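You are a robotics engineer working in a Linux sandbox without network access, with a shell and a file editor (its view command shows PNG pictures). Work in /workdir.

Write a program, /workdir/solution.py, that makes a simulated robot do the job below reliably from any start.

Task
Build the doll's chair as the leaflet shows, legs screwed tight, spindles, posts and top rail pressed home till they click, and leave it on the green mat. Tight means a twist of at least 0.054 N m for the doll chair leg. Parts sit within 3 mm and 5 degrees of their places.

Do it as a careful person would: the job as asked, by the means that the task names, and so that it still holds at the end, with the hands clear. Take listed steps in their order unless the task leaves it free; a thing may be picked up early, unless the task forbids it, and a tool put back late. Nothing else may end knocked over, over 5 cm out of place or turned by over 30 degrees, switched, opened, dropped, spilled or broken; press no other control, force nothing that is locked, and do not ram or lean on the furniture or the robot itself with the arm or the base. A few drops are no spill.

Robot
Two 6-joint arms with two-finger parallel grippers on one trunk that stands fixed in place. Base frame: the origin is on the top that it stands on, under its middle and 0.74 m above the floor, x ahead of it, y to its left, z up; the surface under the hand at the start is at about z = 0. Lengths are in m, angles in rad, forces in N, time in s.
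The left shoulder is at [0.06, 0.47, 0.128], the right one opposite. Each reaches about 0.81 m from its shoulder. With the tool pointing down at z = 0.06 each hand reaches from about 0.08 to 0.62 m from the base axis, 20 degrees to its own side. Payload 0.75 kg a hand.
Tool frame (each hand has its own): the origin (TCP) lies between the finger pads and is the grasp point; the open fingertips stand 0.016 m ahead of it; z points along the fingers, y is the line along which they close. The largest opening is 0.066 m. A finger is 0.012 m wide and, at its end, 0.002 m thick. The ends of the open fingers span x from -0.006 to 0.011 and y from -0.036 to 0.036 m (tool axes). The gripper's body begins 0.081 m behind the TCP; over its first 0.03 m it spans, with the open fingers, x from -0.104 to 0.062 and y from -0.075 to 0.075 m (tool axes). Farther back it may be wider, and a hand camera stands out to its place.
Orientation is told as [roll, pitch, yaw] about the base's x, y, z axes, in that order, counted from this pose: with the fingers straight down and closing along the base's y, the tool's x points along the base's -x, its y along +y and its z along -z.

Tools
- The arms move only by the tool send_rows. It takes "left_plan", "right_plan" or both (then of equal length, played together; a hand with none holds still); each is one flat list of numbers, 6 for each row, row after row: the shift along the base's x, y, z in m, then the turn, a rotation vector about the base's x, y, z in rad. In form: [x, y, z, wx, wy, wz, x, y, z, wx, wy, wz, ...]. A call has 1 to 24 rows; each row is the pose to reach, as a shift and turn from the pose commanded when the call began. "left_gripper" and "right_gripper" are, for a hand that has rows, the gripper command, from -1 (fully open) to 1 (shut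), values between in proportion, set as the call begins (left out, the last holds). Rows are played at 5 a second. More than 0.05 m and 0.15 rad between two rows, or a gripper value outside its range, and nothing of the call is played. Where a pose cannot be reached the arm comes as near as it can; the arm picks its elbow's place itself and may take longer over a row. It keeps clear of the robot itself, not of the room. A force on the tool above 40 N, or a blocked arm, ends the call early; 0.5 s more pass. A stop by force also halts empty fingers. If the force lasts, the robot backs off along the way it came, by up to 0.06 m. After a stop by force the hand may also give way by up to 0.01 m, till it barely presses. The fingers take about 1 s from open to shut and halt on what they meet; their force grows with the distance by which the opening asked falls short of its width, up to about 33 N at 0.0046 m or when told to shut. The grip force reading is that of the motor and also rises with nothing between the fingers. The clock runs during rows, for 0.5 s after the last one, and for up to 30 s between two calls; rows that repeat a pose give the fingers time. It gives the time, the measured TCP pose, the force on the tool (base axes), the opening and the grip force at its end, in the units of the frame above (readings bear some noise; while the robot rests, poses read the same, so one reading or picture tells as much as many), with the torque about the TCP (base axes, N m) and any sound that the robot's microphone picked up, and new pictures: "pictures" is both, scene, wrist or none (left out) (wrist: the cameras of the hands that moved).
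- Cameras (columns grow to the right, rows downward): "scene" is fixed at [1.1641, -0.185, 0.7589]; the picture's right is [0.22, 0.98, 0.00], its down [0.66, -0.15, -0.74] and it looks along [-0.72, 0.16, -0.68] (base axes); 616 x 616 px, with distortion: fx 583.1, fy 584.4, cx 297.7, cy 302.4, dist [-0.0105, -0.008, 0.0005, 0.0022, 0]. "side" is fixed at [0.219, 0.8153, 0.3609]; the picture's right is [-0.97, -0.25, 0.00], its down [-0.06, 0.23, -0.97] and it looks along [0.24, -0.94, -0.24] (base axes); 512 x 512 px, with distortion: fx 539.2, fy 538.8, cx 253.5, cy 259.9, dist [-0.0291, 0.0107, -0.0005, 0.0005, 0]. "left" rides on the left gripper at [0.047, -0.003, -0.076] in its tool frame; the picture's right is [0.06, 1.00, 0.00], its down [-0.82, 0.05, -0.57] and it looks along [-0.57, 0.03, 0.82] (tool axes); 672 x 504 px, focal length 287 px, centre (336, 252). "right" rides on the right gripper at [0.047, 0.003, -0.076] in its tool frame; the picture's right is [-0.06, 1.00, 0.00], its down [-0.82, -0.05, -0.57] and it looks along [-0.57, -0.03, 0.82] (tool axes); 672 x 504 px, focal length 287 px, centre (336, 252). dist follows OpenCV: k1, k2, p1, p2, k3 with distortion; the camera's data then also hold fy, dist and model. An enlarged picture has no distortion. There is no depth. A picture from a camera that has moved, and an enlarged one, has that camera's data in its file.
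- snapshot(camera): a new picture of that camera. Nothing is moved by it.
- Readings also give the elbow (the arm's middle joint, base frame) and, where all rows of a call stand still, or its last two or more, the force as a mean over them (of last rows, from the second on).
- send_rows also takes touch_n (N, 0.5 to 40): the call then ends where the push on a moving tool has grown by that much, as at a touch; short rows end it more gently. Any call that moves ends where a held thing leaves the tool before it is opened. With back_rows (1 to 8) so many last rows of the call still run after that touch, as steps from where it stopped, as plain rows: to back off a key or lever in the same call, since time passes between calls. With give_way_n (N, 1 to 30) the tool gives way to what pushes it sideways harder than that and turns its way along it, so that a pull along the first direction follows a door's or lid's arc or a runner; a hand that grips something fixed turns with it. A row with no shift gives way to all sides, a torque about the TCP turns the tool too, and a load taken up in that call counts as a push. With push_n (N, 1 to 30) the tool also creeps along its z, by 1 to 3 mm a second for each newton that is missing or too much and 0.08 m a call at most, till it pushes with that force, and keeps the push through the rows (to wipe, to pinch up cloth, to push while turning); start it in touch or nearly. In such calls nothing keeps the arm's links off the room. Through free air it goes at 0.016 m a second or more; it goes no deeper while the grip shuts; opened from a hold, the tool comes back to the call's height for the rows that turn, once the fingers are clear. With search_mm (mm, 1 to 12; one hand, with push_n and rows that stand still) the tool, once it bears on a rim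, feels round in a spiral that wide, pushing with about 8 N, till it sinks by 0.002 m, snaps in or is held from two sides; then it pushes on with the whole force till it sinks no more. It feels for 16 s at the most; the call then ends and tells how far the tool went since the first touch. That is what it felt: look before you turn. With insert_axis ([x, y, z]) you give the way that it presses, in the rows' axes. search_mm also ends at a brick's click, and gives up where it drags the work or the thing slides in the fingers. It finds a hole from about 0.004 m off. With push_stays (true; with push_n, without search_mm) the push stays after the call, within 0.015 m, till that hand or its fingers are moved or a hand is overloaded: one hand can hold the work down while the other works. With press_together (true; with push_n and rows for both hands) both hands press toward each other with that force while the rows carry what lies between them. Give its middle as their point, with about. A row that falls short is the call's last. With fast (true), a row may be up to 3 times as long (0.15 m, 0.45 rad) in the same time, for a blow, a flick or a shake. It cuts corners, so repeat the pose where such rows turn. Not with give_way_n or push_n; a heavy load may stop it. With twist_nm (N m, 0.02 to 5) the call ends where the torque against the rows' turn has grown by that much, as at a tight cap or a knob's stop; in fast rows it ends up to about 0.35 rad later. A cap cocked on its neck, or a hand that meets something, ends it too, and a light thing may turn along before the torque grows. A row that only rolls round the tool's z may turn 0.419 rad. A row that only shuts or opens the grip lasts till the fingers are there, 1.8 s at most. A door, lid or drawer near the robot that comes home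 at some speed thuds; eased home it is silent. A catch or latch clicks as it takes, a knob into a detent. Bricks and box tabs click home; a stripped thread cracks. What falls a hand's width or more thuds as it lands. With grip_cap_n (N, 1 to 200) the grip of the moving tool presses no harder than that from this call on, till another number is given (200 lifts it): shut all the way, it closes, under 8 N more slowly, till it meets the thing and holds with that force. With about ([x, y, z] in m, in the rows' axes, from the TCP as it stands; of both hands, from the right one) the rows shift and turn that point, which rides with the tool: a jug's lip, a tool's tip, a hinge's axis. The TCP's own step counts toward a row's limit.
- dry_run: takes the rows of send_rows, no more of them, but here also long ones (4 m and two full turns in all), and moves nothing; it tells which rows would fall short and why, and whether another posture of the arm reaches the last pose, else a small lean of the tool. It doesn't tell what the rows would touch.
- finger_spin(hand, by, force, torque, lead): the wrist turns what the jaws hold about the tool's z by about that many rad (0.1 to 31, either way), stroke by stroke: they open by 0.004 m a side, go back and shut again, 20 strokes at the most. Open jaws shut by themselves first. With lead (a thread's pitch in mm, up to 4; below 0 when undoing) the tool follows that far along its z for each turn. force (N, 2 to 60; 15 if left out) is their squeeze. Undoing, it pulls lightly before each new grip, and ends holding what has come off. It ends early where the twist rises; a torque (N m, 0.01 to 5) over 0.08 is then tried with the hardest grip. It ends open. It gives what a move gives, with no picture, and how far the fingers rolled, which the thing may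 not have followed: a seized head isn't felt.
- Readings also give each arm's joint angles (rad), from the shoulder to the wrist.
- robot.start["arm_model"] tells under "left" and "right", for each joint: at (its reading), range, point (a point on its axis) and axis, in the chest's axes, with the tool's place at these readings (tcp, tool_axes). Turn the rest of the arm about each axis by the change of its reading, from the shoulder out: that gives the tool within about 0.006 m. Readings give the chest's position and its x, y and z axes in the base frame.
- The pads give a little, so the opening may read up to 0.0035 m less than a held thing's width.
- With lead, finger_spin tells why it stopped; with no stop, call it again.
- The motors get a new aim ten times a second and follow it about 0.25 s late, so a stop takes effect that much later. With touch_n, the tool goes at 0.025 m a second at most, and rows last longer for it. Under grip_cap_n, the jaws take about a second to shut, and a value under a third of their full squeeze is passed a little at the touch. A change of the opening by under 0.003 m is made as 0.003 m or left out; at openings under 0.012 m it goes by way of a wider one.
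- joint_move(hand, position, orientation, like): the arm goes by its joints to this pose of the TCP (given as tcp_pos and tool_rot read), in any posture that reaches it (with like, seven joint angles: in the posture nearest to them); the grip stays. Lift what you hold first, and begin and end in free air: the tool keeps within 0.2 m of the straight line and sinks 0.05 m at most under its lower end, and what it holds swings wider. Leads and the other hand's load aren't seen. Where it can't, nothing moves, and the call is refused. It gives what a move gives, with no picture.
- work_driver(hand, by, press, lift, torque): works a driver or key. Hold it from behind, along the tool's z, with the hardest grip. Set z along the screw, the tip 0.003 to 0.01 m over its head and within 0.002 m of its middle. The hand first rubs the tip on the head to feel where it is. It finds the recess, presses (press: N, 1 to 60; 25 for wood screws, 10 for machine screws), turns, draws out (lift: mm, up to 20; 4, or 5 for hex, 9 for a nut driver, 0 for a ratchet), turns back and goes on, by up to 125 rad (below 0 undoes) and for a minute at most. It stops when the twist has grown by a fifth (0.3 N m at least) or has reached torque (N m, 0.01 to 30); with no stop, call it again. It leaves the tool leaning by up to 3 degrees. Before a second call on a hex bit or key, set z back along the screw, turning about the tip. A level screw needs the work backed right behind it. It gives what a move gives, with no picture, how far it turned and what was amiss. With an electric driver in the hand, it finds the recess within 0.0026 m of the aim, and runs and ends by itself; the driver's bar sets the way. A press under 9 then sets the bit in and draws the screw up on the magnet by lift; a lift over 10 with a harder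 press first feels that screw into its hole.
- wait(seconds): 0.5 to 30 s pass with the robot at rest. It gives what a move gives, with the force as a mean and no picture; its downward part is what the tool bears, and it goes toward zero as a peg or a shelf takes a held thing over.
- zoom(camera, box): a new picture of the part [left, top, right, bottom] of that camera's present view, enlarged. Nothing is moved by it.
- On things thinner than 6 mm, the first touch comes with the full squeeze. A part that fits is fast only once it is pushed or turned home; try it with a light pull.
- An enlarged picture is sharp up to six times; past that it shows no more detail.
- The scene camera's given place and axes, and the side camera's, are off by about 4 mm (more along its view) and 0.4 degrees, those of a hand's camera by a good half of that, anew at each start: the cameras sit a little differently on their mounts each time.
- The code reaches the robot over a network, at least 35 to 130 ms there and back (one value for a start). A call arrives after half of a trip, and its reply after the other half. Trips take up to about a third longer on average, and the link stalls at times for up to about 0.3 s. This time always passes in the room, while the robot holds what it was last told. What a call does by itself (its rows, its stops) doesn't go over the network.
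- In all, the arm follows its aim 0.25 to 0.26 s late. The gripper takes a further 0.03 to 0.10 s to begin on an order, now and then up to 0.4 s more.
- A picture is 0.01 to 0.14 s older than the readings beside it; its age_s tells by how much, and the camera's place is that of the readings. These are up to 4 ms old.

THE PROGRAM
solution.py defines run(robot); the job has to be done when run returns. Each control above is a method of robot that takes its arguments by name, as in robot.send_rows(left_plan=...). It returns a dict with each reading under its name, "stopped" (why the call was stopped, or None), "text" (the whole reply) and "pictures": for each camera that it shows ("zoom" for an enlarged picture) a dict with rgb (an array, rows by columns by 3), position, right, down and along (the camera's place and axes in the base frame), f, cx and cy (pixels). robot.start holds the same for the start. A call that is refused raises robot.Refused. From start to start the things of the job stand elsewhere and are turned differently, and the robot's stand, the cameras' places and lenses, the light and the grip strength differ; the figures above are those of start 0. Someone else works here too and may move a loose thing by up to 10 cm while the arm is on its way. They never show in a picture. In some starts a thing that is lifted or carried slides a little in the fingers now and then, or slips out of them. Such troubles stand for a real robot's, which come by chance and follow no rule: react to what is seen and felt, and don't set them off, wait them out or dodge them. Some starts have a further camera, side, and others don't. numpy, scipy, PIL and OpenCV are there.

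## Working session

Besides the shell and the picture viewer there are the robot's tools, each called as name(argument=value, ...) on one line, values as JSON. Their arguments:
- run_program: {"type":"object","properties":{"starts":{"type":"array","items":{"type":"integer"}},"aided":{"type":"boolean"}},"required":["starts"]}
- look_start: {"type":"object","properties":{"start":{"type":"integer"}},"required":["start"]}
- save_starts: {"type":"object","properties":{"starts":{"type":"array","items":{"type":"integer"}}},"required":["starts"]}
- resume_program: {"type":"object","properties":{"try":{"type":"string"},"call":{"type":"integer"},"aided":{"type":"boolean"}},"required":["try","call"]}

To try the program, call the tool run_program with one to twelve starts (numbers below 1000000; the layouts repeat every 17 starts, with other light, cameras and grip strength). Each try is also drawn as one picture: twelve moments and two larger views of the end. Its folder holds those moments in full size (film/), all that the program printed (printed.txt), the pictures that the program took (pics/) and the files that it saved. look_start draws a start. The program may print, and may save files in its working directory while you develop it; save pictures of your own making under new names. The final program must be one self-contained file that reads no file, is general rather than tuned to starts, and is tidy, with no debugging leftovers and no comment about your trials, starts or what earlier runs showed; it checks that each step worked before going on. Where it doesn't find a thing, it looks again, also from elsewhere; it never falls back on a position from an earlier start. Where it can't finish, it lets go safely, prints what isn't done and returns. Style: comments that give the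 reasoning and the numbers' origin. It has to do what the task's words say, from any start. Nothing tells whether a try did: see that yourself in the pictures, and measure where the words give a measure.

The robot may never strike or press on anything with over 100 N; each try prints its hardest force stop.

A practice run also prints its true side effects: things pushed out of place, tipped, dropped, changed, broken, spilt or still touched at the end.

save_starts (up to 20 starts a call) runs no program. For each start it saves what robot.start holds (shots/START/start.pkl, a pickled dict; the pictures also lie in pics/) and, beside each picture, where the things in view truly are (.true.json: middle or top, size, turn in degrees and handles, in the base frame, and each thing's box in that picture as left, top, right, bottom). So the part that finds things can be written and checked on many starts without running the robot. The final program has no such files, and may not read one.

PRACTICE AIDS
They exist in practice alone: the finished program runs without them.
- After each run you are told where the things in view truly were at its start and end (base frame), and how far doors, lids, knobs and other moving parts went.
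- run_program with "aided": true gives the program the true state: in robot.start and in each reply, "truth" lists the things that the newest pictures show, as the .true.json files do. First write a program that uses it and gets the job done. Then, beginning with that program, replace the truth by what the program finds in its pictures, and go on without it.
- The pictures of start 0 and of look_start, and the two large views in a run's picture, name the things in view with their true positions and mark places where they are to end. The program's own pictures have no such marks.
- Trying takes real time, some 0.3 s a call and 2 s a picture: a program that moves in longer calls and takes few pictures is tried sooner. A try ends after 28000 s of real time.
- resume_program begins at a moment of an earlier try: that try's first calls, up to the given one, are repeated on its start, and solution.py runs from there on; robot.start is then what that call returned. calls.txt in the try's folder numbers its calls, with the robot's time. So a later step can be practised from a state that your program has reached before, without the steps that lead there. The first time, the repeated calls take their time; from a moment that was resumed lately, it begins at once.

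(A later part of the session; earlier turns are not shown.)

```bash
cd /workdir; cat src/d_view.py src/e_fit.py
```

```text
# ---------------------------------------------------------------- pictures

def camera_pose(data):
    u, _, vt = np.linalg.svd(np.array([data["right"], data["down"], data["along"]], float).T)
    return pose(data["position"], u @ vt)


class FixedCamera:
    SPREAD = np.r_[0.004, 0.004, 0.008, [0.007] * 3]  # of its place and axes, as given

    def __init__(self, start, name):
        self.name, self.given = name, camera_pose(start["pictures"][name])
        self.correct(np.zeros(6))
        self.lens = Picture(start["pictures"][name], self)

    def correct(self, errors):
        self.errors = errors

    def stance(self, given):
        return None

    def camera(self, q=None):
        return self.given @ stepped(np.eye(4), self.errors)


class Picture:
    def __init__(self, data, owner):
        self.rgb = np.asarray(data["rgb"])[..., :3].astype(np.float32)
        self.owner, self.stance = owner, owner.stance(camera_pose(data))
        self.T = owner.camera(self.stance)
        self.focal = np.array([data["f"], data.get("fy", data["f"])])
        self.centre = np.array([data["cx"], data["cy"]]) - 0.5  # array indices count from a pixel's middle
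        self.dist = np.array(data.get("dist", np.zeros(5)), float)
        self.size = np.array(self.rgb.shape[1::-1])
        self.blockers = np.zeros((0, 4))  # balls of the arms, which hide what is behind them

    def shade(self):
        """Logarithm of the colours: an edge then reads alike in light and in shadow."""
        return np.log(cv2.GaussianBlur(self.rgb, (0, 0), 1.0) + 40)

    @property
    def eye(self):
        return self.T[:3, 3]

    def placed(self, T):
        """The same picture with its camera at another pose."""
        other = copy.copy(self)
        other.T = T
        return other

    def tinted(self, tint):
        """The same picture in the lightest of some mixes of its colours, up to a limit, if there is a tint."""
        other = copy.copy(self)
        if tint is not None:
            mixes, limit = tint
            other.rgb = np.dstack([np.clip((self.rgb @ np.float32(mixes).T).max(2), 0, limit)] * 3)
            other.__dict__.pop("shade", None)
        return other

    def distort(self, flat):
        k1, k2, p1, p2, k3 = self.dist
        x, y = flat[..., 0], flat[..., 1]
        r = np.minimum(x * x + y * y, 1.5)
        gain = 1 + r * (k1 + r * (k2 + r * k3))
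        return np.stack([x * gain + 2 * p1 * x * y + p2 * (r + 2 * x * x),
                         y * gain + 2 * p2 * x * y + p1 * (r + 2 * y * y)], axis=-1)

    def project(self, points):
        seen = apply(inv(self.T), points)
        flat = seen[..., :2] / np.maximum(seen[..., 2:], 1e-4)
        return (self.distort(flat) if self.dist.any() else flat) * self.focal + self.centre

    def rays(self, pixels):
        flat = wanted = (np.asarray(pixels, float) - self.centre) / self.focal
        for _ in range(4):
            flat = flat + wanted - self.distort(flat)
        return unit(np.concatenate([flat, np.ones_like(flat[..., :1])], axis=-1)) @ self.T[:3, :3].T

    def at_height(self, pixels, z):
        rays = self.rays(pixels)
        return self.eye + rays * ((z - self.eye[2]) / rays[..., 2:])

    def inside(self, pixels, margin=2):
        return np.all((pixels > margin) & (pixels < self.size - 1 - margin), axis=-1)

    def shows(self, points, blockers):
        return self.inside(self.project(points)) & in_sight(self.eye, points, blockers)

    def pixel(self, point):
        """Width of a pixel at that point."""
        return apply(inv(self.T), point)[..., 2] / self.focal[0]


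def sample(image, pixels):
    pixels = np.asarray(pixels, np.float32)
    flat = pixels.reshape(pixels.shape[0], -1, 2)
    found = cv2.remap(image, flat, None, cv2.INTER_LINEAR, borderMode=cv2.BORDER_REPLICATE)
    return found.reshape(pixels.shape[:-1] + image.shape[2:])


def peaks(score, least, apart):
    """Row and column of local maxima, the best first."""
    top = cv2.dilate(score, np.ones((2 * apart + 1,) * 2, np.uint8))
    found = np.argwhere((score >= top) & (score > least))
    return found[np.argsort(-score[tuple(found.T)])]


def find_discs(picture, plane, extent, radius):
    """Middles of round patches that are lighter and warmer than the dark paint around them, on the
    xy plane of a pose. The picture is first redrawn as seen square to that plane."""
    warm = picture.rgb @ np.float32([1, 1, -0.9])
    warm = np.log(cv2.GaussianBlur(np.maximum(warm, 0), (0, 0), 0.8) + 25)
    cell = radius / 10
    ticks = np.arange(-extent, extent, cell)
    grid = np.stack([*np.meshgrid(ticks, ticks), np.zeros((len(ticks),) * 2)], axis=-1)
    flat = cv2.GaussianBlur(sample(warm, picture.project(apply(plane, grid))), (0, 0), 0.8)
    slope = np.stack(np.gradient(flat)[::-1], axis=-1)
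    slope /= np.linalg.norm(slope, axis=-1, keepdims=True) + 0.02
    offsets = np.stack(np.meshgrid(*[np.arange(-14.0, 15)] * 2), axis=-1)
    rim = np.exp(-0.5 * (np.linalg.norm(offsets, axis=-1) - 10) ** 2)
    kernel = -unit(offsets) * (rim / rim.sum())[..., None]
    score = sum(cv2.filter2D(slope[..., i], -1, kernel[..., i]) for i in (0, 1))
    spokes = np.array([level(a) for a in np.linspace(0, 2 * np.pi, 48, endpoint=False)])
    along = radius * np.linspace(0.78, 1.3, 27)
    found = []
    for row, column in peaks(score, 0.3, 12)[:16]:
        middle = grid[row, column]
        for _ in range(2):
            pixels = picture.project(apply(plane, middle + spokes[:, None] * along[:, None]))
            fall = np.maximum(-np.diff(sample(np.exp(warm), pixels), axis=1), 0)
            fall = np.maximum(fall - 0.5 * fall.max(1, keepdims=True), 0) + 1e-9
            edge = fall @ (along[1:] + along[:-1]) / 2 / fall.sum(1)
            # Until the camera is calibrated the redrawn disc is an ellipse.
            terms = np.c_[spokes[:, :2], np.ones(48), spokes[:, 0] * spokes[:, 1], spokes[:, 0] ** 2 - 0.5]
            weight = np.ones(48)
            for _ in range(6):
                fit = np.linalg.lstsq(terms * weight[:, None], edge * weight, rcond=None)[0]
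                miss = np.abs(edge - terms @ fit) / max(0.02 * radius, 0.3 * picture.pixel(plane[:3, 3]))
                weight = 1 / (1 + miss ** 2)
            middle = middle + np.r_[fit[:2], 0]
        if np.mean(miss < 1.5) > 0.7 and picture.inside(pixels).all():
            found.append(apply(plane, middle))
    return np.reshape(found, (-1, 3))


# ---------------------------------------------------------------- outline fitting
# A shape is a list of convex solids, each its corner points and its tone (-1 dark, 1 light).

def outline(picture, solids, count=220):
    """Points on the outline of solids, their outward normals in the picture and their tones."""
    hulls = []
    for corners, _ in solids:
        pixels = picture.project(corners)
        order = cv2.convexHull(pixels.astype(np.float32), returnPoints=False)[:, 0]
        sides = np.roll(pixels[order], -1, axis=0) - pixels[order]
        hulls.append((corners[order], pixels[order], unit(sides[:, ::-1] * [1, -1]), np.linalg.norm(sides, axis=1)))
    spacing = max(sum(hull[3].sum() for hull in hulls) / count, 2.0)
    depths = [np.linalg.norm(corners - picture.eye, axis=1).max() for corners, _ in solids]
    found = []
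    for i, (corners, _, normals, lengths) in enumerate(hulls):
        run = np.r_[0, np.cumsum(lengths)]
        at = np.arange(spacing / 2, run[-1], spacing)
        side = np.searchsorted(run, at) - 1
        share = ((at - run[side]) / lengths[side])[:, None]
        points = corners[side] * (1 - share) + np.roll(corners, -1, axis=0)[side] * share
        pixels = picture.project(points)
        seen = np.ones(len(at), bool)
        for j, (_, rim, outward, _) in enumerate(hulls):
            if j != i and (solids[j][1] == solids[i][1] or depths[j] < depths[i]):
                seen &= (((pixels + normals[side])[:, None] - rim) * outward).sum(-1).max(1) > 0
        found.append(np.c_[points, normals[side], np.full(len(at), solids[i][1])][seen])
    found = np.vstack(found)
    return found[:, :3], found[:, 3:5], found[:, 5]


def in_sight(eye, points, blockers):
    """Which points no ball (rows of x, y, z, radius) hides from the eye."""
    centres, radii = blockers[:, :3] - eye, blockers[:, 3]
    outside = np.linalg.norm(centres, axis=1) > radii + 0.004  # a hand's camera sits inside its own ball
    centres, radii = centres[outside], radii[outside]
    along = np.clip(unit(points - eye) @ centres.T, 0, np.linalg.norm(points - eye, axis=1)[:, None])
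    square = (centres * centres).sum(1) - 2 * along * (unit(points - eye) @ centres.T) + along ** 2
    return np.all(square > radii ** 2, axis=1)


def edges_across(picture, pixels, normals, tones, reach, keep=5):
    """Offsets (pixels) and strengths (0 to 1) of the clearest edges along each normal."""
    steps = np.arange(-reach - 1.0, reach + 2)
    shade = sample(picture.shade, pixels[:, None] + normals[:, None] * steps[:, None])
    slope = shade[:, 2:] - shade[:, :-2]
    size = np.linalg.norm(slope, axis=2) / np.sqrt(3)
    before, here, after = size[:, :-2], size[:, 1:-1], size[:, 2:]
    # A dark part is mostly darker than its ground, but gloss can turn that round.
    expected = slope[:, 1:-1].sum(2) * tones[:, None] < 0
    strength = (here >= before) * (here > after) * here ** 2 / (here ** 2 + 0.1 ** 2) * np.where(expected, 1, 0.4)
    offsets = steps[2:-2] + np.clip(0.5 * (after - before) / np.maximum(2 * here - before - after, 1e-6), -1, 1)
    best = np.argsort(-strength, axis=1)[:, :keep]
    return np.take_along_axis(offsets, best, 1), np.take_along_axis(strength, best, 1)


def freedoms(T, shifts=(), spins=(), about=None):
    """Columns of shift and turn by which a pose may be off: one standard deviation each."""
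    lever = T[:3, 3] - (T[:3, 3] if about is None else about)
    return np.array([np.r_[s, 0, 0, 0] for s in shifts] + [np.r_[np.cross(w, lever), w] for w in spins]).T


def sliding(T, shift, turn):
    return freedoms(T, [EX * shift, EY * shift], [EZ * turn])


def fit_shape(shape, T, free, pictures):
    """The pose near T at which the shape's outline lies best on the edges of the pictures, for each
    picture that shows it the share of the outline that found an edge, and the share of all votes that it
    won. Each picture may also show the shape a little fatter or thinner, so that no distance is read from
    a width."""
    count, draw = free.shape[1], np.random.default_rng(0)
    x = np.zeros(count + len(pictures))
    for stage in range(3):
        now = stepped(T, free @ x[:count])
        solids, parts = [(apply(now, corners), tone) for corners, tone in shape], []
        for index, picture in enumerate(pictures):
            found = outline(picture, solids)
            seen = picture.shows(found[0], picture.blockers)
            points, normals, tones = (column[seen] for column in found)
            if len(points) < 12:
                continue
            pixels, each = picture.project(points), np.ones(len(points))
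            moves = free[:3].T[:, None] + np.cross(free[3:].T[:, None], points - now[:3, 3])
            slopes = ((picture.project(points + 0.01 * moves) - pixels) * normals).sum(-1).T * 100
            spread = np.linalg.norm(slopes, axis=1).max()
            swell = np.eye(len(pictures))[index] * np.hypot(0.5, 0.0004 / picture.pixel(points.mean(0)))  # blur, size
            offsets, strengths = edges_across(picture, pixels, normals, tones, int(6 + (2.5, 0.4, 0)[stage] * spread))
            # The points of one long edge err together, and must not outvote a rod's short ends.
            votes = 2 / np.sqrt(((normals @ normals.T > 0.95) & (tones[:, None] == tones)).sum(1))
            parts.append((np.c_[slopes, np.outer(each, swell)], offsets - swell @ x[count:], strengths, votes,
                          each * max(1.5, (0.3, 0.08, 0)[stage] * spread), each * index))
        if not parts:
            return T, np.zeros(1), 0.0
        slopes, offsets, strengths, votes, widths, source = (np.concatenate(column) for column in zip(*parts))

        def support(trials, width):
            gaps = offsets - ((trials - x) @ slopes.T)[..., None]
            return strengths * np.exp(-0.5 * (gaps / width[:, None]) ** 2)

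        def best(trials, width, keep):
            score = support(trials, width).max(-1) @ votes - 0.5 * (trials ** 2).sum(1)
            return trials[np.argsort(-score)[:keep]]

        scatter = draw.normal(size=((900, 100, 1)[stage], len(x))) * (np.arange(len(x)) < count)
        trials = best(np.vstack([x, x + (1.1, 0.15, 0)[stage] * scatter]), widths, 14)
        for share in np.linspace(0, 1, 10):
            width = widths ** (1 - share) * 0.8 ** share
            weights = support(trials, width)
            weights *= (weights == weights.max(-1, keepdims=True)) * (votes / width ** 2)[:, None]
            normal = np.einsum("ni,tn,nj->tij", slopes, weights.sum(-1), slopes, optimize=True) + np.eye(len(x))
            trials = x + np.linalg.solve(normal, ((weights * offsets).sum(-1) @ slopes - x)[..., None])[..., 0]
        trials = best(trials, np.full(len(widths), 1.2), 1)
        hits = support(trials, np.full(len(widths), 2.0))[0].max(-1)
        x = trials[0]
    quality = np.array([hits[source == i].mean() for i in np.unique(source)])
    return stepped(T, free @ x[:count]), quality, np.average(hits, weights=votes)


def edge_maps(picture, slack):
    """For 16 directions, how clear an edge lies within slack pixels across which it gets lighter that
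    way. Clutter has edges of all directions and scores nothing, like what is hidden or outside."""
    slope = np.stack(np.gradient(picture.shade.mean(2))[::-1], axis=-1)
    size = np.linalg.norm(slope, axis=-1) + 1e-6
    disc, maps = cv2.getStructuringElement(cv2.MORPH_ELLIPSE, (2 * int(slack) + 1,) * 2), []
    for angle in np.arange(16) * np.pi / 8:
        clear = size ** 2 / (size ** 2 + 0.07 ** 2) * np.maximum(slope @ level(angle)[:2] / size, 0) ** 8
        maps.append(cv2.GaussianBlur(cv2.dilate(clear.astype(np.float32), disc), (0, 0), 0.5 * slack))
    seen = np.pad(np.ones(size.shape, np.uint8)[1:-1, 1:-1], 1)
    for ball in picture.blockers[picture.pixel(picture.blockers[:, :3]) * picture.focal[0] > 0.1]:
        middle = np.clip(picture.project(ball[:3]), -1e4, 1e4).round().astype(int).tolist()
        cv2.circle(seen, middle, int(ball[3] / picture.pixel(ball[:3]) + slack), 0, -1)
    return (maps - np.mean(maps, axis=0)) * seen


def search(picture, shape, rests, middle, reach, step, swing, count=6):
    """The likeliest poses of a shape that lies within reach of a point in one of some resting poses, swung
    by up to an angle. Its outline changes slowly with the place, so it is made once for a tile of places."""
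    maps, found = edge_maps(picture, max(0.6 * step / picture.pixel(middle), 1)), []
    tiles = int(np.ceil(reach / 0.16))

    def grid(ticks):
        return np.array([(x, y, 0) for x in ticks for y in ticks])

    shifts = grid(np.arange(-reach / tiles, reach / tiles, step))
    for rest, tile in itertools.product(rests, grid(np.arange(1 - tiles, tiles, 2) * reach / tiles)):
        width = max(np.linalg.norm((corners @ rest[:3, :3].T)[:, :2], axis=1).max() for corners, _ in shape)
        for yaw in np.arange(-swing, swing + 0.01, 1.5 * step / width):
            T = pose(np.r_[middle[:2], rest[2, 3]] + tile, rot(EZ * yaw) @ rest[:3, :3])
            points, normals, tones = outline(picture, [(apply(T, corners), tone) for corners, tone in shape], 64)
            ways = np.round(np.arctan2(*(-normals.T * tones)[::-1]) * 8 / np.pi).astype(int) % 16
            pixels = np.clip(picture.project(points + shifts[:, None]) + 0.5, 0, picture.size - 1).astype(int)
            score = maps[ways, pixels[..., 1], pixels[..., 0]].mean(1)
            found += [(score[i], shifted(T, shifts[i])) for i in np.argsort(-score)[:2]]
    best = []
    for score, T in sorted(found, key=lambda f: -f[0]):
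        if len(best) < count and all(norm(difference(T, other) * [1, 1, 1, 0.05, 0.05, 0.05]) > 0.02 for other in best):
            best.append(T)
    return best
```

```bash
cd /workdir; cat src/f_parts.py src/g_survey.py
```

```text
# ---------------------------------------------------------------- the parts
# All sizes were measured in calibrated close-ups of the kit.

MAT_TOP, RACK_TOP = 0.005, 0.015
SEAT_SIZE = np.array([0.1632, 0.139, 0.022])
# Seat frame: origin in its middle, y to the back, z up when the chair stands.
INSERTS = np.array([[0.058, -0.048, -0.011], [-0.058, -0.048, -0.011], [0.052, 0.04, -0.011], [-0.052, 0.04, -0.011]])
INSERT_RADIUS = 0.007
HOLES = np.array([(x, 55 - 19 * (x / 64) ** 2, 11) for x in (-64, -42, -21, 0, 21, 42, 64)]) / 1000
HOLE_RADIUS = 0.0055  # of the mouths: 5 mm for a spindle, 6 mm for a post
ARC_RADIUS, ARC_ANGLE = 0.1186, 0.637  # the rail's middle line: its radius and half its angle
FLIPPED = rot(EX * np.pi)
ROUND = np.radians(np.arange(0, 360, 10))
BROWN, GREEN, BLUE = (1, 0, -1), (-2, 3, -1), (-1.2, 0, 2)  # mixes in which wood, the mat and paper are light


def ring(radius, z, count=20):
    return np.array([radius * level(a) + z * EZ for a in np.linspace(0, 2 * np.pi, count, endpoint=False)])


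def lathed(profile, tone):
    """A convex solid from pairs of height and radius in mm."""
    return np.vstack([ring(radius, z) for z, radius in profile]) / 1000, tone


def resting(corners, centre):
    """The poses in which a body can rest on the table: any small tilt would raise its centre of mass."""
    rests = []
    for down in ConvexHull(corners).equations[:, :3]:
        R = rot(between(down + 1e-6, -EZ))
        heights = ((corners - centre) @ R.T @ unit(np.vstack([-EZ, ring(0.25, -1)])).T).max(0)
        if heights.argmin() == 0 and all(R[2] @ rest[2, :3] < 0.95 for rest in rests):
            rests.append(pose(EZ * np.max(corners @ down), R))
    return rests


class Part:
    """A thing with a pose: on the table, or riding with a parent (an arm or the seat)."""
    name, shape, beads = "", [], np.zeros((0, 4))
    spins = [0.0]     # turns about its z axis that leave it the same
    rest = pose()     # the way it is laid on the table
    slides = []       # moves that change its outline so little that a fit can be caught at one of them
    tint = None       # colours in which it stands out, for Picture.tinted
    clear = 0.45      # the share of its outline that a picture must show
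    lost = False      # known not to be at its pose

    def __init__(self, T):
        self.parent, self.local = None, T

    @property
    def T(self):
        return self.local if self.parent is None else self.parent.T @ self.local

    @T.setter
    def T(self, T):
        self.local = T if self.parent is None else inv(self.parent.T) @ T

    def attach(self, parent):
        T, self.parent = self.T, parent
        self.T = T

    def rides_with(self, other):
        return self is other or self.parent is other or isinstance(self.parent, Part) and self.parent.parent is other

    def balls(self, T=None):
        return np.c_[apply(self.T if T is None else T, self.beads[:, :3]), self.beads[:, 3]]

    def corners(self):
        return apply(self.T, np.vstack([corners for corners, _ in self.shape]))

    def obstacle(self):
        return balls(self.balls())

    def across(self, grip):
        """Its width in a grip (a tool pose in its frame)."""
        return self.width


class Piece(Part):
    """A part that is fitted to the seat, and may fall on the way."""
    fast = False   # screwed or clicked home
    home = None    # its pose in the seat's frame when it is fast
    doubt = 0.002  # how far beside its hole it may seem to be when it is in, along x and y

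    @property
    def tint(self):
        """Shadows along a tray's rim look like rods, but they keep their colour; black paint has none."""
        return ([BROWN, GREEN], 80) if self.lost else None


class Rod(Piece):
    """Frame: origin at the tip that goes into the seat, z along it."""
    length = shank = girth = width = 0.0  # whole length, of the tip, greatest radius, width in the grip
    spins = ROUND

    @property
    def ends(self):
        return apply(self.T, [[0, 0, 0], [0, 0, self.length]])

    @property
    def rest(self):
        return pose([-self.length / 2, 0, self.girth], rot(EY * np.pi / 2))

    @property
    def reversal(self):
        """The turn after which it looks much the same."""
        return pose(EZ * self.length, FLIPPED)

    def obstacle(self):
        a, b = apply(self.T, [[0, 0, self.girth], [0, 0, self.length - self.girth / 2]])
        return capsule(a, b, self.girth)


class Leg(Rod):
    name, length, shank, girth, width, doubt = "leg", 0.132, 0.007, 0.0105, 0.0165, 0.005
    shape = [lathed([(7, 9.7), (29, 10.5), (131.5, 8.3)], -1)]
    beads = beads((0, 0, 0.01), (0, 0, 0.124), 0.0105, 9)


TOP_TENON = lathed([(117, 3), (121, 3), (124, 1.4)], 1)


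class Spindle(Rod):
    name, length, shank, girth, width = "spindle", 0.124, 0.009, 0.0054, 0.008
    shape = [lathed([(9, 4.8), (49, 5.4), (117, 4.0)], -1), TOP_TENON, lathed([(0, 2.3), (1.5, 3.5), (9, 3.5)], 1)]
    beads = beads((0, 0, 0.005), (0, 0, 0.119), 0.0055, 15)


class Post(Rod):
    name, length, shank, girth, width = "post", 0.124, 0.009, 0.0074, 0.0115
    shape = [lathed([(9, 6.6), (49, 7.4), (117, 6.0)], -1), TOP_TENON, lathed([(0, 3.3), (1.5, 4.5), (9, 4.5)], 1)]
    beads = beads((0, 0, 0.007), (0, 0, 0.117), 0.0075, 12)


def seat_rim(z, inset=0.0):
    """The seat's outline: corners rounded by 42 mm at the back and 20 mm at the front."""
    half, points = SEAT_SIZE[:2] / 2, []
    for k, (signs, radius) in enumerate((((1, 1), 0.042), ((-1, 1), 0.042), ((-1, -1), 0.02), ((1, -1), 0.02))):
        middle = np.r_[(half - radius) * signs, z]
        points += [middle + (radius - inset) * level(a) for a in (k + np.linspace(0, 1, 9)) * np.pi / 2]
    return np.array(points)


class Seat(Part):
    name, width = "seat", SEAT_SIZE[2]
    shape = [(np.vstack([seat_rim(-0.011, 0.0015), seat_rim(-0.0095), seat_rim(0.0095), seat_rim(0.011, 0.0015)]), -1)]
    beads = np.vstack([beads((-x, y, 0), (x, y, 0), 0.012, 8)
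                       for x, y in zip([0.068, 0.071, 0.071, 0.071, 0.071, 0.068, 0.05], np.linspace(-0.059, 0.059, 7))])
    rest = pose(EZ * SEAT_SIZE[2] / 2, FLIPPED)

    def obstacle(self):
        return block(self.T, SEAT_SIZE)


def on_arc(angle):
    return ARC_RADIUS * np.array([np.sin(angle), np.cos(angle) - 1, 0])


def rail_piece(*angles):
    pillar, tone = lathed([(-15, 8.2), (13, 8.2), (15, 6.2)], -1)
    return np.vstack([pillar + on_arc(angle) for angle in angles]), tone


class Rail(Piece):
    """Frame: origin half way up at the top of its arc, which bulges toward y."""
    name, width, height, girth, doubt = "rail", 0.017, 0.03, 0.0082, (0.012, 0.005)
    rest, reversal = pose(EZ * height / 2), pose(axes=rot(EY * np.pi))
    slides = [pose(on_arc(angle), rot(-EZ * angle)) for angle in (-0.12, -0.06, 0.06, 0.12)]
    shape = [rail_piece(a, a + ARC_ANGLE / 4) for a in np.arange(-4, 4) * ARC_ANGLE / 4]
    beads = np.array([np.r_[on_arc(a) + EZ * z, 0.009] for a in np.linspace(-ARC_ANGLE, ARC_ANGLE, 15) for z in (-0.007, 0.007)])

    def across(self, grip):
        return self.height if abs(grip[2, 1]) > 0.7 else self.width


def rectangle(x, y, z):
    return np.array([(x, y, z), (-x, y, z), (-x, -y, z), (x, -y, z)])


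class Tray(Part):
    """Frame: origin under its middle. A board with holes, the rack, holds rods upright in it."""
    name, width, half, floor, height = "tray", 0.005, np.array([0.125, 0.145]), 0.006, 0.016
    shape = [(np.vstack([rectangle(*half, 0), rectangle(*half, height)]), 1)]
    rack, slots, drawn, clear = None, [], False, 0.6  # at a wrong yaw two of four legs still fit

    def obstacle(self):
        back = inv(self.T)

        def distance(p):
            p = apply(back, p)
            outside = (np.abs(p[..., :2]) - self.half).max(-1)
            rim = np.maximum(np.abs(outside + self.width / 2) - self.width / 2, p[..., 2] - self.height)
            return np.min([rim, np.maximum(outside, p[..., 2] - self.floor), type(self).rack(p)], axis=0)
        return distance


class LegTray(Tray):
    rack = block(pose([0, -0.05, 0]), [0.15, 0.125, 2 * RACK_TOP])
    slots = [(Leg, (x, y, 0.008)) for x in (-0.045, 0.045) for y in (-0.0875, -0.0125)]


class UprightTray(Tray):
    rack = block(pose([0, -0.025, 0]), [0.2, 0.14, 2 * RACK_TOP])
    slots = ([(Spindle, (x, -0.07, 0.007)) for x in (-0.075, -0.025, 0.025, 0.075)]
             + [(Post, (-0.06, 0.02, 0.007)), (Spindle, (0, 0.02, 0.007)), (Post, (0.06, 0.02, 0.007))])


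class Mat(Part):
    name, half, floor, tint = "mat", np.array([0.11, 0.1]), MAT_TOP, ([GREEN], 999)
    shape = [(rectangle(*half, floor), 1)]

    def obstacle(self):
        return block(self.T, 2 * np.r_[self.half, self.floor])


class Leaflet(Part):
    """Frame: origin on the table. An A3 sheet that faces -y leans back on a stand."""
    name, sheet, tint = "leaflet", pose([0, -0.024, 0.1335], rot(EX * 1.0725)), ([BLUE], 999)
    shape = [(np.array([(x, y, z) for x in (-0.21, 0.21) for y, z in ((-0.096, 0.002), (0.056, 0.265))]), 1)]
    beads = np.c_[apply(sheet, [(x, y, -0.01) for x in np.linspace(-0.19, 0.19, 11) for y in np.linspace(-0.12, 0.125, 8)]),
                  np.full(88, 0.026)]

    def obstacle(self):
        pieces = block(self.T @ self.sheet, [0.42, 0.297, 0.002]), block(self.T @ pose([0, 0.03, 0.06]), [0.42, 0.13, 0.12])
        return lambda p: np.minimum(pieces[0](p), pieces[1](p))


# ---------------------------------------------------------------- calibration

def upturned_seat(x, y, yaw):
    return pose([x, y, MAT_TOP + SEAT_SIZE[2] / 2], rot(EZ * yaw) @ FLIPPED)


def flat_place(T):
    return np.array([T[0, 3], T[1, 3], heading(T[:3, 0])])


def pair_up(expected, found, slip, tolerance):
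    """Index pairs of expected and found points that agree after one common shift up to slip."""
    best = (0.0, np.zeros(0, int), np.zeros(0, int))
    for shift in (found[None] - expected[:, None]).reshape(-1, 3):
        gaps = np.linalg.norm((expected + shift)[:, None] - found, axis=2)
        near = np.flatnonzero(gaps.min(1) < tolerance)
        score = len(near) - gaps.min(1)[near].mean() / tolerance / 2 - norm(shift) / slip / 2
        if norm(shift) < slip and score > best[0]:
            best = (score, near, gaps.argmin(1)[near])
    return best[1:]


class Survey:
    """Fits the errors of both arms and all cameras to sightings of the seat's brass inserts."""

    def __init__(self, owners):
        self.owners, self.sightings, self.places = owners, [], []

    def add(self, picture, points, pixels):
        """Points of the seat frame were seen at these pixels, with the seat at its latest place."""
        where = apply(upturned_seat(*self.places[-1]), points)
        # A pose reading errs by 0.15 mm and 0.5 mrad, for all points of a picture alike.
        noise = 0.15 ** 2 * np.eye(pixels.size)
        if picture.stance is not None:
            for step in np.diag([0.00015] * 3 + [0.0005] * 3):
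                change = (picture.placed(stepped(picture.T, step)).project(where) - picture.project(where)).ravel()
                noise += np.outer(change, change)
        whiten = np.linalg.inv(np.linalg.cholesky(noise))
        self.sightings.append((picture, points, pixels, whiten, len(self.places) - 1))

    def misses(self):
        seats = [upturned_seat(*place) for place in self.places]
        return [whiten @ (p.placed(p.owner.camera(p.stance)).project(apply(seats[k], points)) - pixels).ravel()
                for p, points, pixels, whiten, k in self.sightings]

    def forget(self, first):
        """Drop the sightings from that one on, and what was learnt from them."""
        del self.sightings[first:]
        for owner in self.owners:
            owner.correct(np.zeros(len(owner.SPREAD)))
        if self.sightings:
            self.solve(20)

    def solve(self, rounds):
        """Corrects the arms and cameras, and gives the seat's latest pose."""
        cuts = np.cumsum([len(owner.SPREAD) for owner in self.owners])

        def residuals(x):
            *errors, places = np.split(x, cuts)
            for owner, part in zip(self.owners, errors):
                owner.correct(part * owner.SPREAD)
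            self.places = list(places.reshape(-1, 3) * 0.01)
            miss = np.concatenate(self.misses())
            return np.r_[miss / (1 + (miss / 3) ** 2) ** 0.25, x[:cuts[-1]]]

        x = np.concatenate([owner.errors / owner.SPREAD for owner in self.owners] + [np.ravel(self.places) / 0.01])
        residuals(least_squares(residuals, x, max_nfev=rounds, x_scale=100.0).x)
        return upturned_seat(*self.places[-1])
```

```bash
cd /workdir; cat src/i_cell.py src/i_find.py
```

```text
# ---------------------------------------------------------------- the work cell

PARKED = np.array([0, -0.3, 1.7, 0, 1.2, 0])  # high above the table
WORKSPACE = np.array([0.42, -0.08, 0]), 0.48  # middle and radius of what the hands can reach together
# The table, the trunk and the space behind it, where the robot holds its arms back.
FIXTURES = [lambda p: p[..., 2], capsule((0, 0, 0), (0, 0, 1.1), 0.045), block(pose([-0.53, 0, 0]), [1, 0.66, 2])]


class Cell:
    """The arms, the cameras and what is known about the things on the table."""

    def __init__(self, robot):
        self.robot, self.parts = robot, []
        self.arms = self.left, self.right = Arm(self, "left"), Arm(self, "right")
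        self.scene = FixedCamera(robot.start, "scene")
        self.draw = np.random.default_rng(1)
        self.seat, self.mat, self.leaflet = Seat(upturned_seat(0, 0, 0)), Mat(pose()), Leaflet(pose())
        self.clicks = 0

    def call(self, name, **arguments):
        try:
            reply = getattr(self.robot, name)(**arguments)
        except self.robot.Refused as refusal:
            raise Trouble(f"{name} was refused: {refusal}") from refusal
        for arm in self.arms:
            arm.read(reply)
        self.clicks += any(sound in str(reply.get("heard")) for sound in ("snap", "click"))
        return reply

    def other(self, arm):
        return self.left if arm is self.right else self.right

    def things(self, arm, but=()):
        """What the arm must keep off, apart from the other arm."""
        unknown = [] if self.leaflet in self.parts else [block(pose([0.55, 0, 0]), [0.76, 1.2, 0.54])]
        return FIXTURES + unknown + [part.obstacle() for part in self.parts
                                     if not (part.rides_with(arm) or part in but or part.lost)]

    def obstacles(self, arm):
        return self.things(arm) + [balls(self.other(arm).balls())]

    def load(self, arm):
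        return next((part for part in self.parts if part.parent is arm), None)

    def floor(self, point):
        """Height of the mat, a tray's floor or its rack under a point, else of the table."""
        places = [(part, apply(inv(part.T), point) * [1, 1, 0]) for part in self.parts if isinstance(part, (Mat, Tray))]
        return max([RACK_TOP if isinstance(part, Tray) and type(part).rack(at) < 0 else part.floor
                    for part, at in places if np.all(np.abs(at[:2]) < part.half)], default=0.0)

    def blockers(self, but=()):
        """Balls of all that may hide the parts named from a camera."""
        arms = [arm.bare(arm.q) for arm in self.arms]
        return np.vstack(arms + [part.balls() for part in self.parts if part not in but and not part.lost])

    def look(self, owner, points=None, margin=0.01):
        """A new picture, enlarged on the points if there are any."""
        if points is None:
            return Picture(self.call("snapshot", camera=owner.name)["pictures"][owner.name], owner)
        view, points = owner.lens.placed(owner.camera()), np.reshape(points, (-1, 3))
        pixels = view.project(points)
        low, high = np.clip([pixels.min(0), pixels.max(0)], 0, view.size)
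        share = np.max((high - low + 2 * margin / abs(view.pixel(points.mean(0)))) / view.size)
        span = view.size * np.clip(share, 1 / 6, 0.95)  # sharp up to six times
        corner = np.clip((low + high - span) / 2, 0, view.size - span)
        box = [int(round(v)) for v in (*corner, *(corner + span))]
        return Picture(self.call("zoom", camera=owner.name, box=box)["pictures"]["zoom"], owner)

    def travel(self, arm, q, margin=0.03, **options):
        if q is None:
            raise Trouble(f"the {arm.name} arm cannot reach that far")
        arm.follow(arm.spaced(arm.route(arm.q, q, self.obstacles(arm), margin)), **options)

    def park(self, arm):
        """Raise an arm, turned as far outward as it takes to clear the scene camera's view."""
        table = WORKSPACE[0] + np.vstack([ring(radius, 0.05) for radius in (0.1, 0.2, 0.3)])
        postures = [np.r_[np.sign(arm.shoulder[1]) * angle, PARKED[1:]] for angle in np.arange(0, 1.7, 0.4)]
        self.travel(arm, max(postures, key=lambda q: in_sight(self.scene.lens.eye, table, arm.bare(q)).mean() - 0.02 * abs(q[0])))

    def viewpoints(self, arm, points, ranges, dips, count, obstacles):
        """Random free postures whose camera has the points in its picture, clear of its own fingers,
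        from a range of distances and of angles below the level."""
        middle, hand, found = points.mean(0), arm.hand_balls, []
        fingers = finger_balls(arm.opening) + [0, 0, 0, 0.003]
        for _ in range(60 * count):
            axes = tool_axes(heading(middle - arm.shoulder) + self.draw.uniform(-1.2, 1.2),
                             self.draw.uniform(max(1.1 - dips[1], 0), 1.7 - dips[0]), self.draw.uniform(-3, 3))
            sight = axes @ unit([self.draw.uniform(-0.6, -0.15), self.draw.uniform(-0.25, 0.25), 1])
            T = pose(middle - sight * self.draw.uniform(*ranges) - axes @ arm.mount[:3, 3], axes)
            q = arm.posture(T) if dips[0] < np.arcsin(-sight[2]) < dips[1] else None
            if q is None or q[4] < 0.35 or abs(q[3]) > 1.6:
                continue
            view = arm.lens.placed(T @ arm.mount)
            if (view.inside(view.project(points), 20).all() and in_sight(arm.mount[:3, 3], apply(inv(T), points), fingers).all()
                    and arm.clearance(q, obstacles, hand) > 0.04):
                found.append(q)
                if len(found) == count:
                    break
        return found

    def insight(self, eye, targets, hands):
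        """What a camera at the eye can tell of the level place of some parts (each with its points), as
        information matrices. It tells nothing along its line of sight or of what is hidden, and little of
        what has something dark close behind it."""
        found = []
        for part, points in targets.items():
            others = np.vstack([hands] + [other.balls() for other in self.parts if not (other.rides_with(part) or other.lost)])
            seen = 0.3 * in_sight(eye, points, others) + 0.7 * in_sight(eye, points + 0.1 * unit(points - eye), others)
            across = unit(np.cross(points.mean(0) - eye, EZ))[:2]
            found.append(seen.mean() * np.outer(across, across))
        return np.array(found)

    def watch(self, arm, targets, stance, known=0.0, busy=()):
        """Bring the arm's camera to where it adds most to what the scene camera tells of some parts, and
        to what is known anyway. The other arm will be in a stance, and needs more room for the balls busy.
        Gives what the camera adds."""
        worker, points = self.other(arm), np.vstack(list(targets.values()))
        hands, busy = worker.bare(stance), np.vstack([worker.balls(stance), *busy])

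        def cost(q):
            eye = arm.camera(q)[:3, 3]
            fixed = 0.7 * self.insight(self.scene.camera()[:3, 3], targets, np.vstack([hands, arm.bare(q)]))
            doubt = np.trace(np.linalg.inv(0.02 * np.eye(2) + known + fixed + self.insight(eye, targets, hands)), axis1=1, axis2=2)
            return np.sqrt(doubt).mean() + norm(points.mean(0) - eye) + 0.04 * norm(q - arm.q)

        choice = self.viewpoints(arm, points, (0.2, 0.38), (0.2, 0.9), 60, self.obstacles(arm) + [balls(busy)])
        if not choice:
            raise Trouble(f"the {arm.name} camera finds no view")
        self.travel(arm, min(choice, key=cost))
        return self.insight(arm.camera()[:3, 3], targets, hands)

    def shape_of(self, parts):
        """The solids of some parts in the first one's frame. The tip of a fitted rod is left out, and so is
        a tray: its pale rim hardly shows on the table, but its rods do."""
        return [(apply(inv(parts[0].T) @ part.T, corners), tone) for part in parts if not isinstance(part, Tray)
                for corners, tone in part.shape[:2 if isinstance(part, Rod) and part.parent is self.seat else None]]

    def hiders(self, parts, picture):
        """The blockers of some parts in a picture. A rod behind a rod would lend it its edges; drawn toward
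        the eye, it hides that stretch instead."""
        eye = np.r_[picture.eye, 0]
        alike = [eye + 0.3 * (part.balls() + [0, 0, 0, 0.001] - eye) for part in self.parts
                 if isinstance(parts[0], Rod) and isinstance(part, Rod) and part not in parts and not part.lost]
        return np.vstack([self.blockers(parts)] + alike)

    def fit(self, parts, T, free, pictures):
        """The pose near T of the first of the parts, with the others riding on it, and its quality."""
        if isinstance(parts[0], Rod):  # a turn about its axis does not show
            free = free - np.outer(np.r_[0, 0, 0, T[:3, 2]], T[:3, 2] @ free[3:])
        for picture in pictures:
            picture.blockers = self.hiders(parts, picture)
        shape = self.shape_of(parts)
        found = fit_shape(shape, T, free, pictures)
        others = [fit_shape(shape, found[0] @ slide, free, pictures) for slide in parts[0].slides]
        return max([found] + others, key=lambda fit: fit[2] + 0.03 * (fit is found))[:2]

    @property
    def work(self):
        """The seat and all that has been fitted to it."""
        return [self.seat] + [part for part in self.parts if part.parent is self.seat]

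    def look_at_work(self):
        """Pictures of the work from the scene camera and from the hands that have it in view."""
        corners = np.vstack([part.corners() for part in self.work])
        arms = [arm for arm in self.arms if arm.lens.inside(arm.lens.placed(arm.camera()).project(corners)).mean() > 0.5]
        pictures = [self.look(owner, corners, 0.03) for owner in [self.scene] + arms]
        self.keep("work", pictures, self.work)
        return pictures

    def place_work(self, pictures, about=None):
        """Find the work's place on the table anew by its outline, and finer by its open holes. It may
        have swung round a point."""
        seat, best = self.seat, (0.0,)
        for spread, swing in [(0.003, 0), (0.008, 0)] + [(0.008, a) for a in (0.2, -0.2, 0.4, -0.4, 0.6, 0.8)]:
            T = turned(seat.T, EZ * swing, seat.T[:3, 3] if about is None else about)
            T, quality = self.fit(self.work, T, sliding(T, spread, 10 * spread), pictures)
            best = max(best, (quality.mean(), T), key=lambda b: b[0])
            if best[0] > 0.5:
                break
        self.note("work", mm(difference(best[-1], seat.T)), round(best[0], 2), swing)
        if best[0] < 0.38:
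            return False
        T = best[1]
        if abs(T[2, 2]) < 0.9:
            seat.T = T
            return True
        marks, radius = (HOLES, HOLE_RADIUS) if T[2, 2] > 0 else (INSERTS, INSERT_RADIUS)
        marks, slopes, misses = apply(T, marks), [np.eye(3) * [0.2, 0.2, 0.02]], [np.zeros(3)]
        for picture in pictures:
            weight = 1 / np.hypot(1, picture.pixel(marks[0]) / 0.0004)
            for disc in find_discs(picture, pose(marks.mean(0)), 0.1, radius):
                mark = min(marks, key=lambda m: norm(m - disc))
                if norm(mark - disc) < 0.003:
                    slopes.append(weight * np.c_[np.eye(2), np.cross(EZ, mark - T[:3, 3])[:2]])
                    misses.append(weight * (disc - mark)[:2])
        x, y, yaw = np.linalg.lstsq(np.vstack(slopes), np.concatenate(misses), rcond=None)[0]
        self.note("discs", len(slopes) - 1, mm([x, y, yaw]))
        seat.T = stepped(T, np.array([x, y, 0, 0, 0, yaw]))
        return True

    def place_held(self, arm, part, pictures, spread=1.0):
        """Find how a part sits in the fingers: it can slide along the pads and swing about their normal."""
        x, y, z = arm.T[:3, :3].T * spread
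        T, quality = self.fit([part], part.T, freedoms(part.T, [x * 0.003, y * 0.001 / spread, z * 0.003],
                                              [x * 0.015, y * 0.06, z * 0.015], arm.T[:3, 3]), pictures)
        self.note("held", mm(difference(T, part.T)), quality.round(2))
        if np.sum(quality > 0.3) < 2:
            return False
        part.T = T
        return True


# ---------------------------------------------------------------- finding things

class Finder(Cell):
    """Finds the kit, calibrates the arms on it and keeps track of what has moved."""

    def glimpses(self, middle, reach):
        """Pictures of a patch of the table: the scene camera's, then the hands' of what has been seen least."""
        spots = middle + np.vstack([ring(reach * share, 0.03, int(40 * share)) for share in (0.15, 0.35, 0.55, 0.75, 0.95)])
        blockers = np.vstack([part.balls() for part in self.parts if not part.lost] + [np.zeros((0, 4))])
        rim = middle + ring(reach + 0.05, 0, 8)
        picture = self.look(self.scene, np.vstack([rim, rim + EZ * 0.1]) if reach < 0.4 else None)
        yield picture
        wanted = 0.3 ** picture.shows(spots, self.blockers())
        for arm in 3 * [arm for arm in self.arms[::-1] if self.load(arm) is None]:
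            def covered(q):
                view = arm.lens.placed(arm.camera(q))
                return view.shows(spots, np.vstack([blockers, arm.bare(q)])) & (view.pixel(spots) < 0.0022)

            arm.grip(0.066)
            aims = self.draw.choice(spots, 10, p=wanted / wanted.sum())
            views = [q for aim in aims for q in self.viewpoints(arm, aim[None], (0.3, 0.5), (0.7, 1.6), 2, self.obstacles(arm))]
            if views:
                self.travel(arm, max(views, key=lambda q: wanted @ covered(q)))
                wanted *= 0.3 ** covered(arm.q)
                yield self.look(arm)
                self.park(arm)

    def corners_at(self, parts, T):
        return apply(T, np.vstack([corners for corners, _ in self.shape_of(parts)]))

    def share_in_view(self, parts, T, picture):
        points = outline(picture, [(apply(T, corners), tone) for corners, tone in self.shape_of(parts)])[0]
        return picture.shows(points, self.hiders(parts, picture)).sum() / max(len(points), 40)

    def match(self, parts, T, picture, spread):
        """Whether an enlarged picture shows a part, with those that ride on it, about at T. If it does,
        that is its place from now on."""
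        first, picture = parts[0], picture.tinted(parts[0].tint)
        ray = unit(picture.eye - T[:3, 3])  # along this, a camera that is not yet calibrated is least sure
        seen, quality = self.fit(parts, T, np.c_[sliding(T, spread, 0.03), freedoms(T, [0.012 * ray])], [picture])
        T = shifted(seen, ray * (T[2, 3] - seen[2, 3]) / ray[2])
        if quality[0] < 0.55 and isinstance(first, Piece) and first.parent is None:  # an end may lie on a rim
            tipped = self.fit(parts, T, freedoms(T, np.diag([spread, spread, 0.003]), np.eye(3) * 0.12), [picture])
            T, quality = tipped if tipped[1][0] > max(quality[0] + 0.1, 0.5) else (T, quality)
        self.note("match", first.name, picture.owner.name, mm(difference(T, first.T)), quality.round(2))
        if quality[0] > first.clear:
            first.T, first.lost = T, False
        return quality[0] > first.clear

    def sightings(self, parts, middle, reach, step, rests, swing=np.pi):
        """Enlarged pictures that show a part, with those that ride on it, in one of some resting poses within
        reach of a point. Places are tried a step apart."""
        first, middle = parts[0], middle * [1, 1, 0]
        for picture in self.glimpses(middle, reach):
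            picture, fits = picture.tinted(first.tint), []
            picture.blockers = self.blockers(parts + [self.leaflet])
            for T in search(picture, self.shape_of(parts), rests, middle, reach, step, swing):
                ray, rise = picture.eye - T[:3, 3], 0 if isinstance(first, (Mat, Tray, Leaflet)) else self.floor(T[:3, 3])
                T = shifted(T, ray * rise / ray[2])
                if self.share_in_view(parts, T, picture) > 0.55:
                    fits.append(self.fit(parts, T, sliding(T, step, 0.06), [picture]))
            for T, _ in sorted(fits, key=lambda fit: -fit[1][0])[:3]:
                self.note("seek", first.name, picture.owner.name, mm(flat_place(T)), _.round(2))
                close = self.look(picture.owner, self.corners_at(parts, T), 0.03)
                if self.match(parts, T, close, 0.006):
                    self.keep("seek", [picture], parts)
                    yield close

    def seek(self, parts, middle, reach, step):
        """Find a part that lies as it was laid out."""
        if next(self.sightings(parts, middle, reach, step, [parts[0].rest]), None) is None:
            raise Trouble(f"the {parts[0].name} is not to be seen")
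        self.parts += [part for part in parts if part not in self.parts]

    def cross_check(self, part, first):
        """Whether a second camera bears out a stray piece that a first picture shows. One alone cannot tell
        it from a dark streak, nor whether it lies on something or farther off."""
        points, ray = part.balls()[:, :3], unit(part.T[:3, 3] - first.eye)
        pictures, blockers = [first], self.blockers([part])
        for arm in sorted(self.arms, key=lambda arm: norm(points[0] - arm.shoulder)):
            def worth(q):
                eye = arm.camera(q)[:3, 3]
                sight = unit(points.mean(0) - eye)
                facing = abs(sight @ part.T[:3, 2]) * (1 if isinstance(part, Rail) else -1)
                return 2 * in_sight(eye, points, blockers).mean() - abs(sight @ ray) + facing

            views = self.viewpoints(arm, points, (0.2, 0.4), (0.5, 1.6), 30, self.obstacles(arm))
            if views and arm is not first.owner and self.load(arm) is None:
                self.travel(arm, max(views, key=worth))
                pictures.append(self.look(arm, points, 0.04))
                self.park(arm)
                break
        if first.owner is not self.scene:
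            pictures.append(self.look(self.scene, points, 0.04))
        starts = [shifted(T, ray * depth) for T in (part.T, part.T @ part.reversal) for depth in (0, 0.015, -0.015, -0.035)]
        T, quality = max((self.fit([part], T, freedoms(T, np.eye(3) * 0.006, np.eye(3) * 0.08), pictures) for T in starts),
                         key=lambda fit: fit[1].sum())
        self.note("cross", mm(difference(T, part.T)), quality.round(2), self.true(part))
        part.T, part.lost = T, np.sum(quality > 0.5) < 2
        if isinstance(part, Rail) and not self.holes_below(part, pictures):
            part.T = T @ part.reversal
        self.keep("cross", pictures, [part])
        return not part.lost

    def holes_below(self, rail, pictures):
        """Whether the rail's holes are on the side that is taken for its underside; its outline does not tell."""
        picture = max(pictures, key=lambda picture: abs(unit(apply(inv(rail.T), picture.eye))[2]))
        side = np.sign(apply(inv(rail.T), picture.eye)[2])
        face = rail.T @ pose(EZ * side * Rail.height / 2)
        discs = apply(inv(face), find_discs(picture, face, 0.09, 0.005))
        holes = sum(np.linalg.norm(HOLES[:, :2] - HOLES[3, :2] - disc[:2], axis=1).min() < 0.008 for disc in discs)
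        self.note("holes", side, holes)
        return (holes > 2) == (side < 0)

    def confirm(self, parts, picture=None, spread=0.008):
        """Whether a part, with those that ride on it, is still about where it was, as far as the scene
        camera can tell. Corrects its place."""
        T = parts[0].T
        picture = picture or self.look(self.scene, self.corners_at(parts, T), 0.03)
        return self.share_in_view(parts, T, picture) < 0.3 or self.match(parts, T, picture, spread)

    def locate(self, parts):
        """Find a part where it was, else as far around as it may have been moved or have bounced, else
        anywhere. What has been carried may lie on any side."""
        first, rests = parts[0], [parts[0].rest]
        if not first.lost and self.confirm(parts):
            return
        if isinstance(first, Rod):
            rests.append(pose(-EZ * 0.008))  # upright in a rack
        elif first is self.seat or isinstance(first, Rail):
            body = np.vstack([part.balls(inv(first.T) @ part.T) for part in parts])
            rests = resting(self.corners_at(parts, pose()), np.average(body[:, :3], axis=0, weights=body[:, 3] ** 3))
        piece = first.lost = isinstance(first, Piece)
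        for middle, reach in ((first.corners().mean(0), 0.3 if piece else 0.15), WORKSPACE):
            for picture in self.sightings(parts, middle, reach, 0.008, rests):
                if not piece or self.cross_check(first, picture):
                    return
        raise Trouble(f"the {first.name} is not to be seen")

    def find_kit(self):
        self.parts = []
        self.seek([self.leaflet], *WORKSPACE, 0.016)
        self.seek([self.mat], *WORKSPACE, 0.012)
        self.seek([self.seat], self.mat.T[:3, 3], 0.15, 0.008)
        self.tray = LegTray(pose())
        for tray in (self.tray, UprightTray(pose())):
            rods = [kind(pose(place)) for kind, place in tray.slots]
            for rod in rods:
                rod.attach(tray)
            self.seek([tray] + rods, *WORKSPACE, 0.012)
        rail, rack = Rail(pose()), np.mean([place for _, place in LegTray.slots], axis=0)
        self.seek([rail], apply(self.tray.T, rack), 0.3, 0.008)
        # The legs look the same both ways round; the tray's free half is where the rail lies.
        if apply(inv(self.tray.T), rail.T[:3, 3])[1] < rack[1]:
            self.tray.T = turned(self.tray.T, EZ * np.pi, apply(self.tray.T, rack))
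            self.seek([rail], rail.T[:3, 3], 0.04, 0.006)
        rail.attach(self.tray)

    def check_tray(self, tray):
        """See that what should be on a tray is there, and find what has gone."""
        picture = self.look(self.scene, np.vstack([tray.corners(), tray.corners() + EZ * 0.12]), 0.02)
        contents = [part for part in self.parts if part.parent is tray]
        rods = [part for part in contents if isinstance(part, Rod)]
        if rods and not self.confirm([tray] + rods, picture):
            next(self.sightings([tray] + rods, tray.T[:3, 3], 0.15, 0.008, [tray.T], 0.6 * (len(rods) > 1)), None)
            picture = None
        for part in contents:
            if not self.confirm([part], picture, 0.003):
                part.attach(None)
                self.locate([part])

    def take_stock(self):
        """Look at all that is not in a hand or part of the work."""
        for part in sorted(self.parts, key=lambda part: part.lost):
            if isinstance(part, Tray):
                self.check_tray(part)
            elif part.parent is None and part is not self.seat:
                self.locate([part])

    def sight_inserts(self, owner, margin):
        """A close picture of the seat's inserts, which of them it shows, and where they seem to be."""
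        inserts = apply(self.seat.T, INSERTS)
        picture = self.look(owner, inserts, margin)
        found = find_discs(picture, pose(inserts.mean(0)), 0.14, INSERT_RADIUS)
        mine, theirs = pair_up(inserts, found, 0.045, 0.015)
        return picture, INSERTS[mine], picture.project(found[theirs])

    def calibrate(self, arm, survey, count=10):
        """Look at the inserts from postures that differ as much as they can. Tells whether that worked
        and the seat lay still meanwhile."""
        self.locate([self.seat])
        fixed, marks, pixels = self.sight_inserts(self.scene, 0.03)
        choice = self.viewpoints(arm, apply(self.seat.T, INSERTS), (0.2, 0.36), (0.55, 1.6), 80, self.obstacles(arm))
        if len(marks) < 3 or not choice:
            return False
        survey.places.append(flat_place(self.seat.T))
        survey.add(fixed, marks, pixels)
        chosen = [min(choice, key=lambda q: abs(q[5]) + abs(q[3]))]
        while len(chosen) < count:
            chosen.append(max(choice, key=lambda q: min(norm((q - c) * [3, 3, 2, 1.5, 1.5, 0.5]) for c in chosen)))
        seen = 0
        for q in sorted(chosen, key=lambda q: q[5]):
            self.travel(arm, q, 0.04)
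            sighting = self.sight_inserts(arm, 0.025 if seen else 0.05)
            if len(sighting[1]) >= 3:
                seen += 1
                survey.add(*sighting)
                if seen in (1, 3):
                    self.seat.T = survey.solve(6)
        self.park(arm)
        self.seat.T = survey.solve(20)
        fixed, marks, pixels = self.sight_inserts(self.scene, 0.03)
        marks = apply(self.seat.T, marks)
        self.note("calibrated", arm.name, seen, [round(float(np.sqrt(np.mean(m ** 2))), 1) for m in survey.misses()])
        return seen > count / 2 and len(marks) >= 3 and np.abs(fixed.at_height(pixels, marks[0, 2]) - marks).max() < 0.001

    def calibrate_arms(self):
        survey = Survey([*self.arms, self.scene])
        for arm in self.arms:
            for _ in range(3):
                sound = len(survey.sightings)
                if self.calibrate(arm, survey):
                    break
                survey.forget(sound)
            else:
                raise Trouble(f"the {arm.name} camera does not see the seat's inserts")
```

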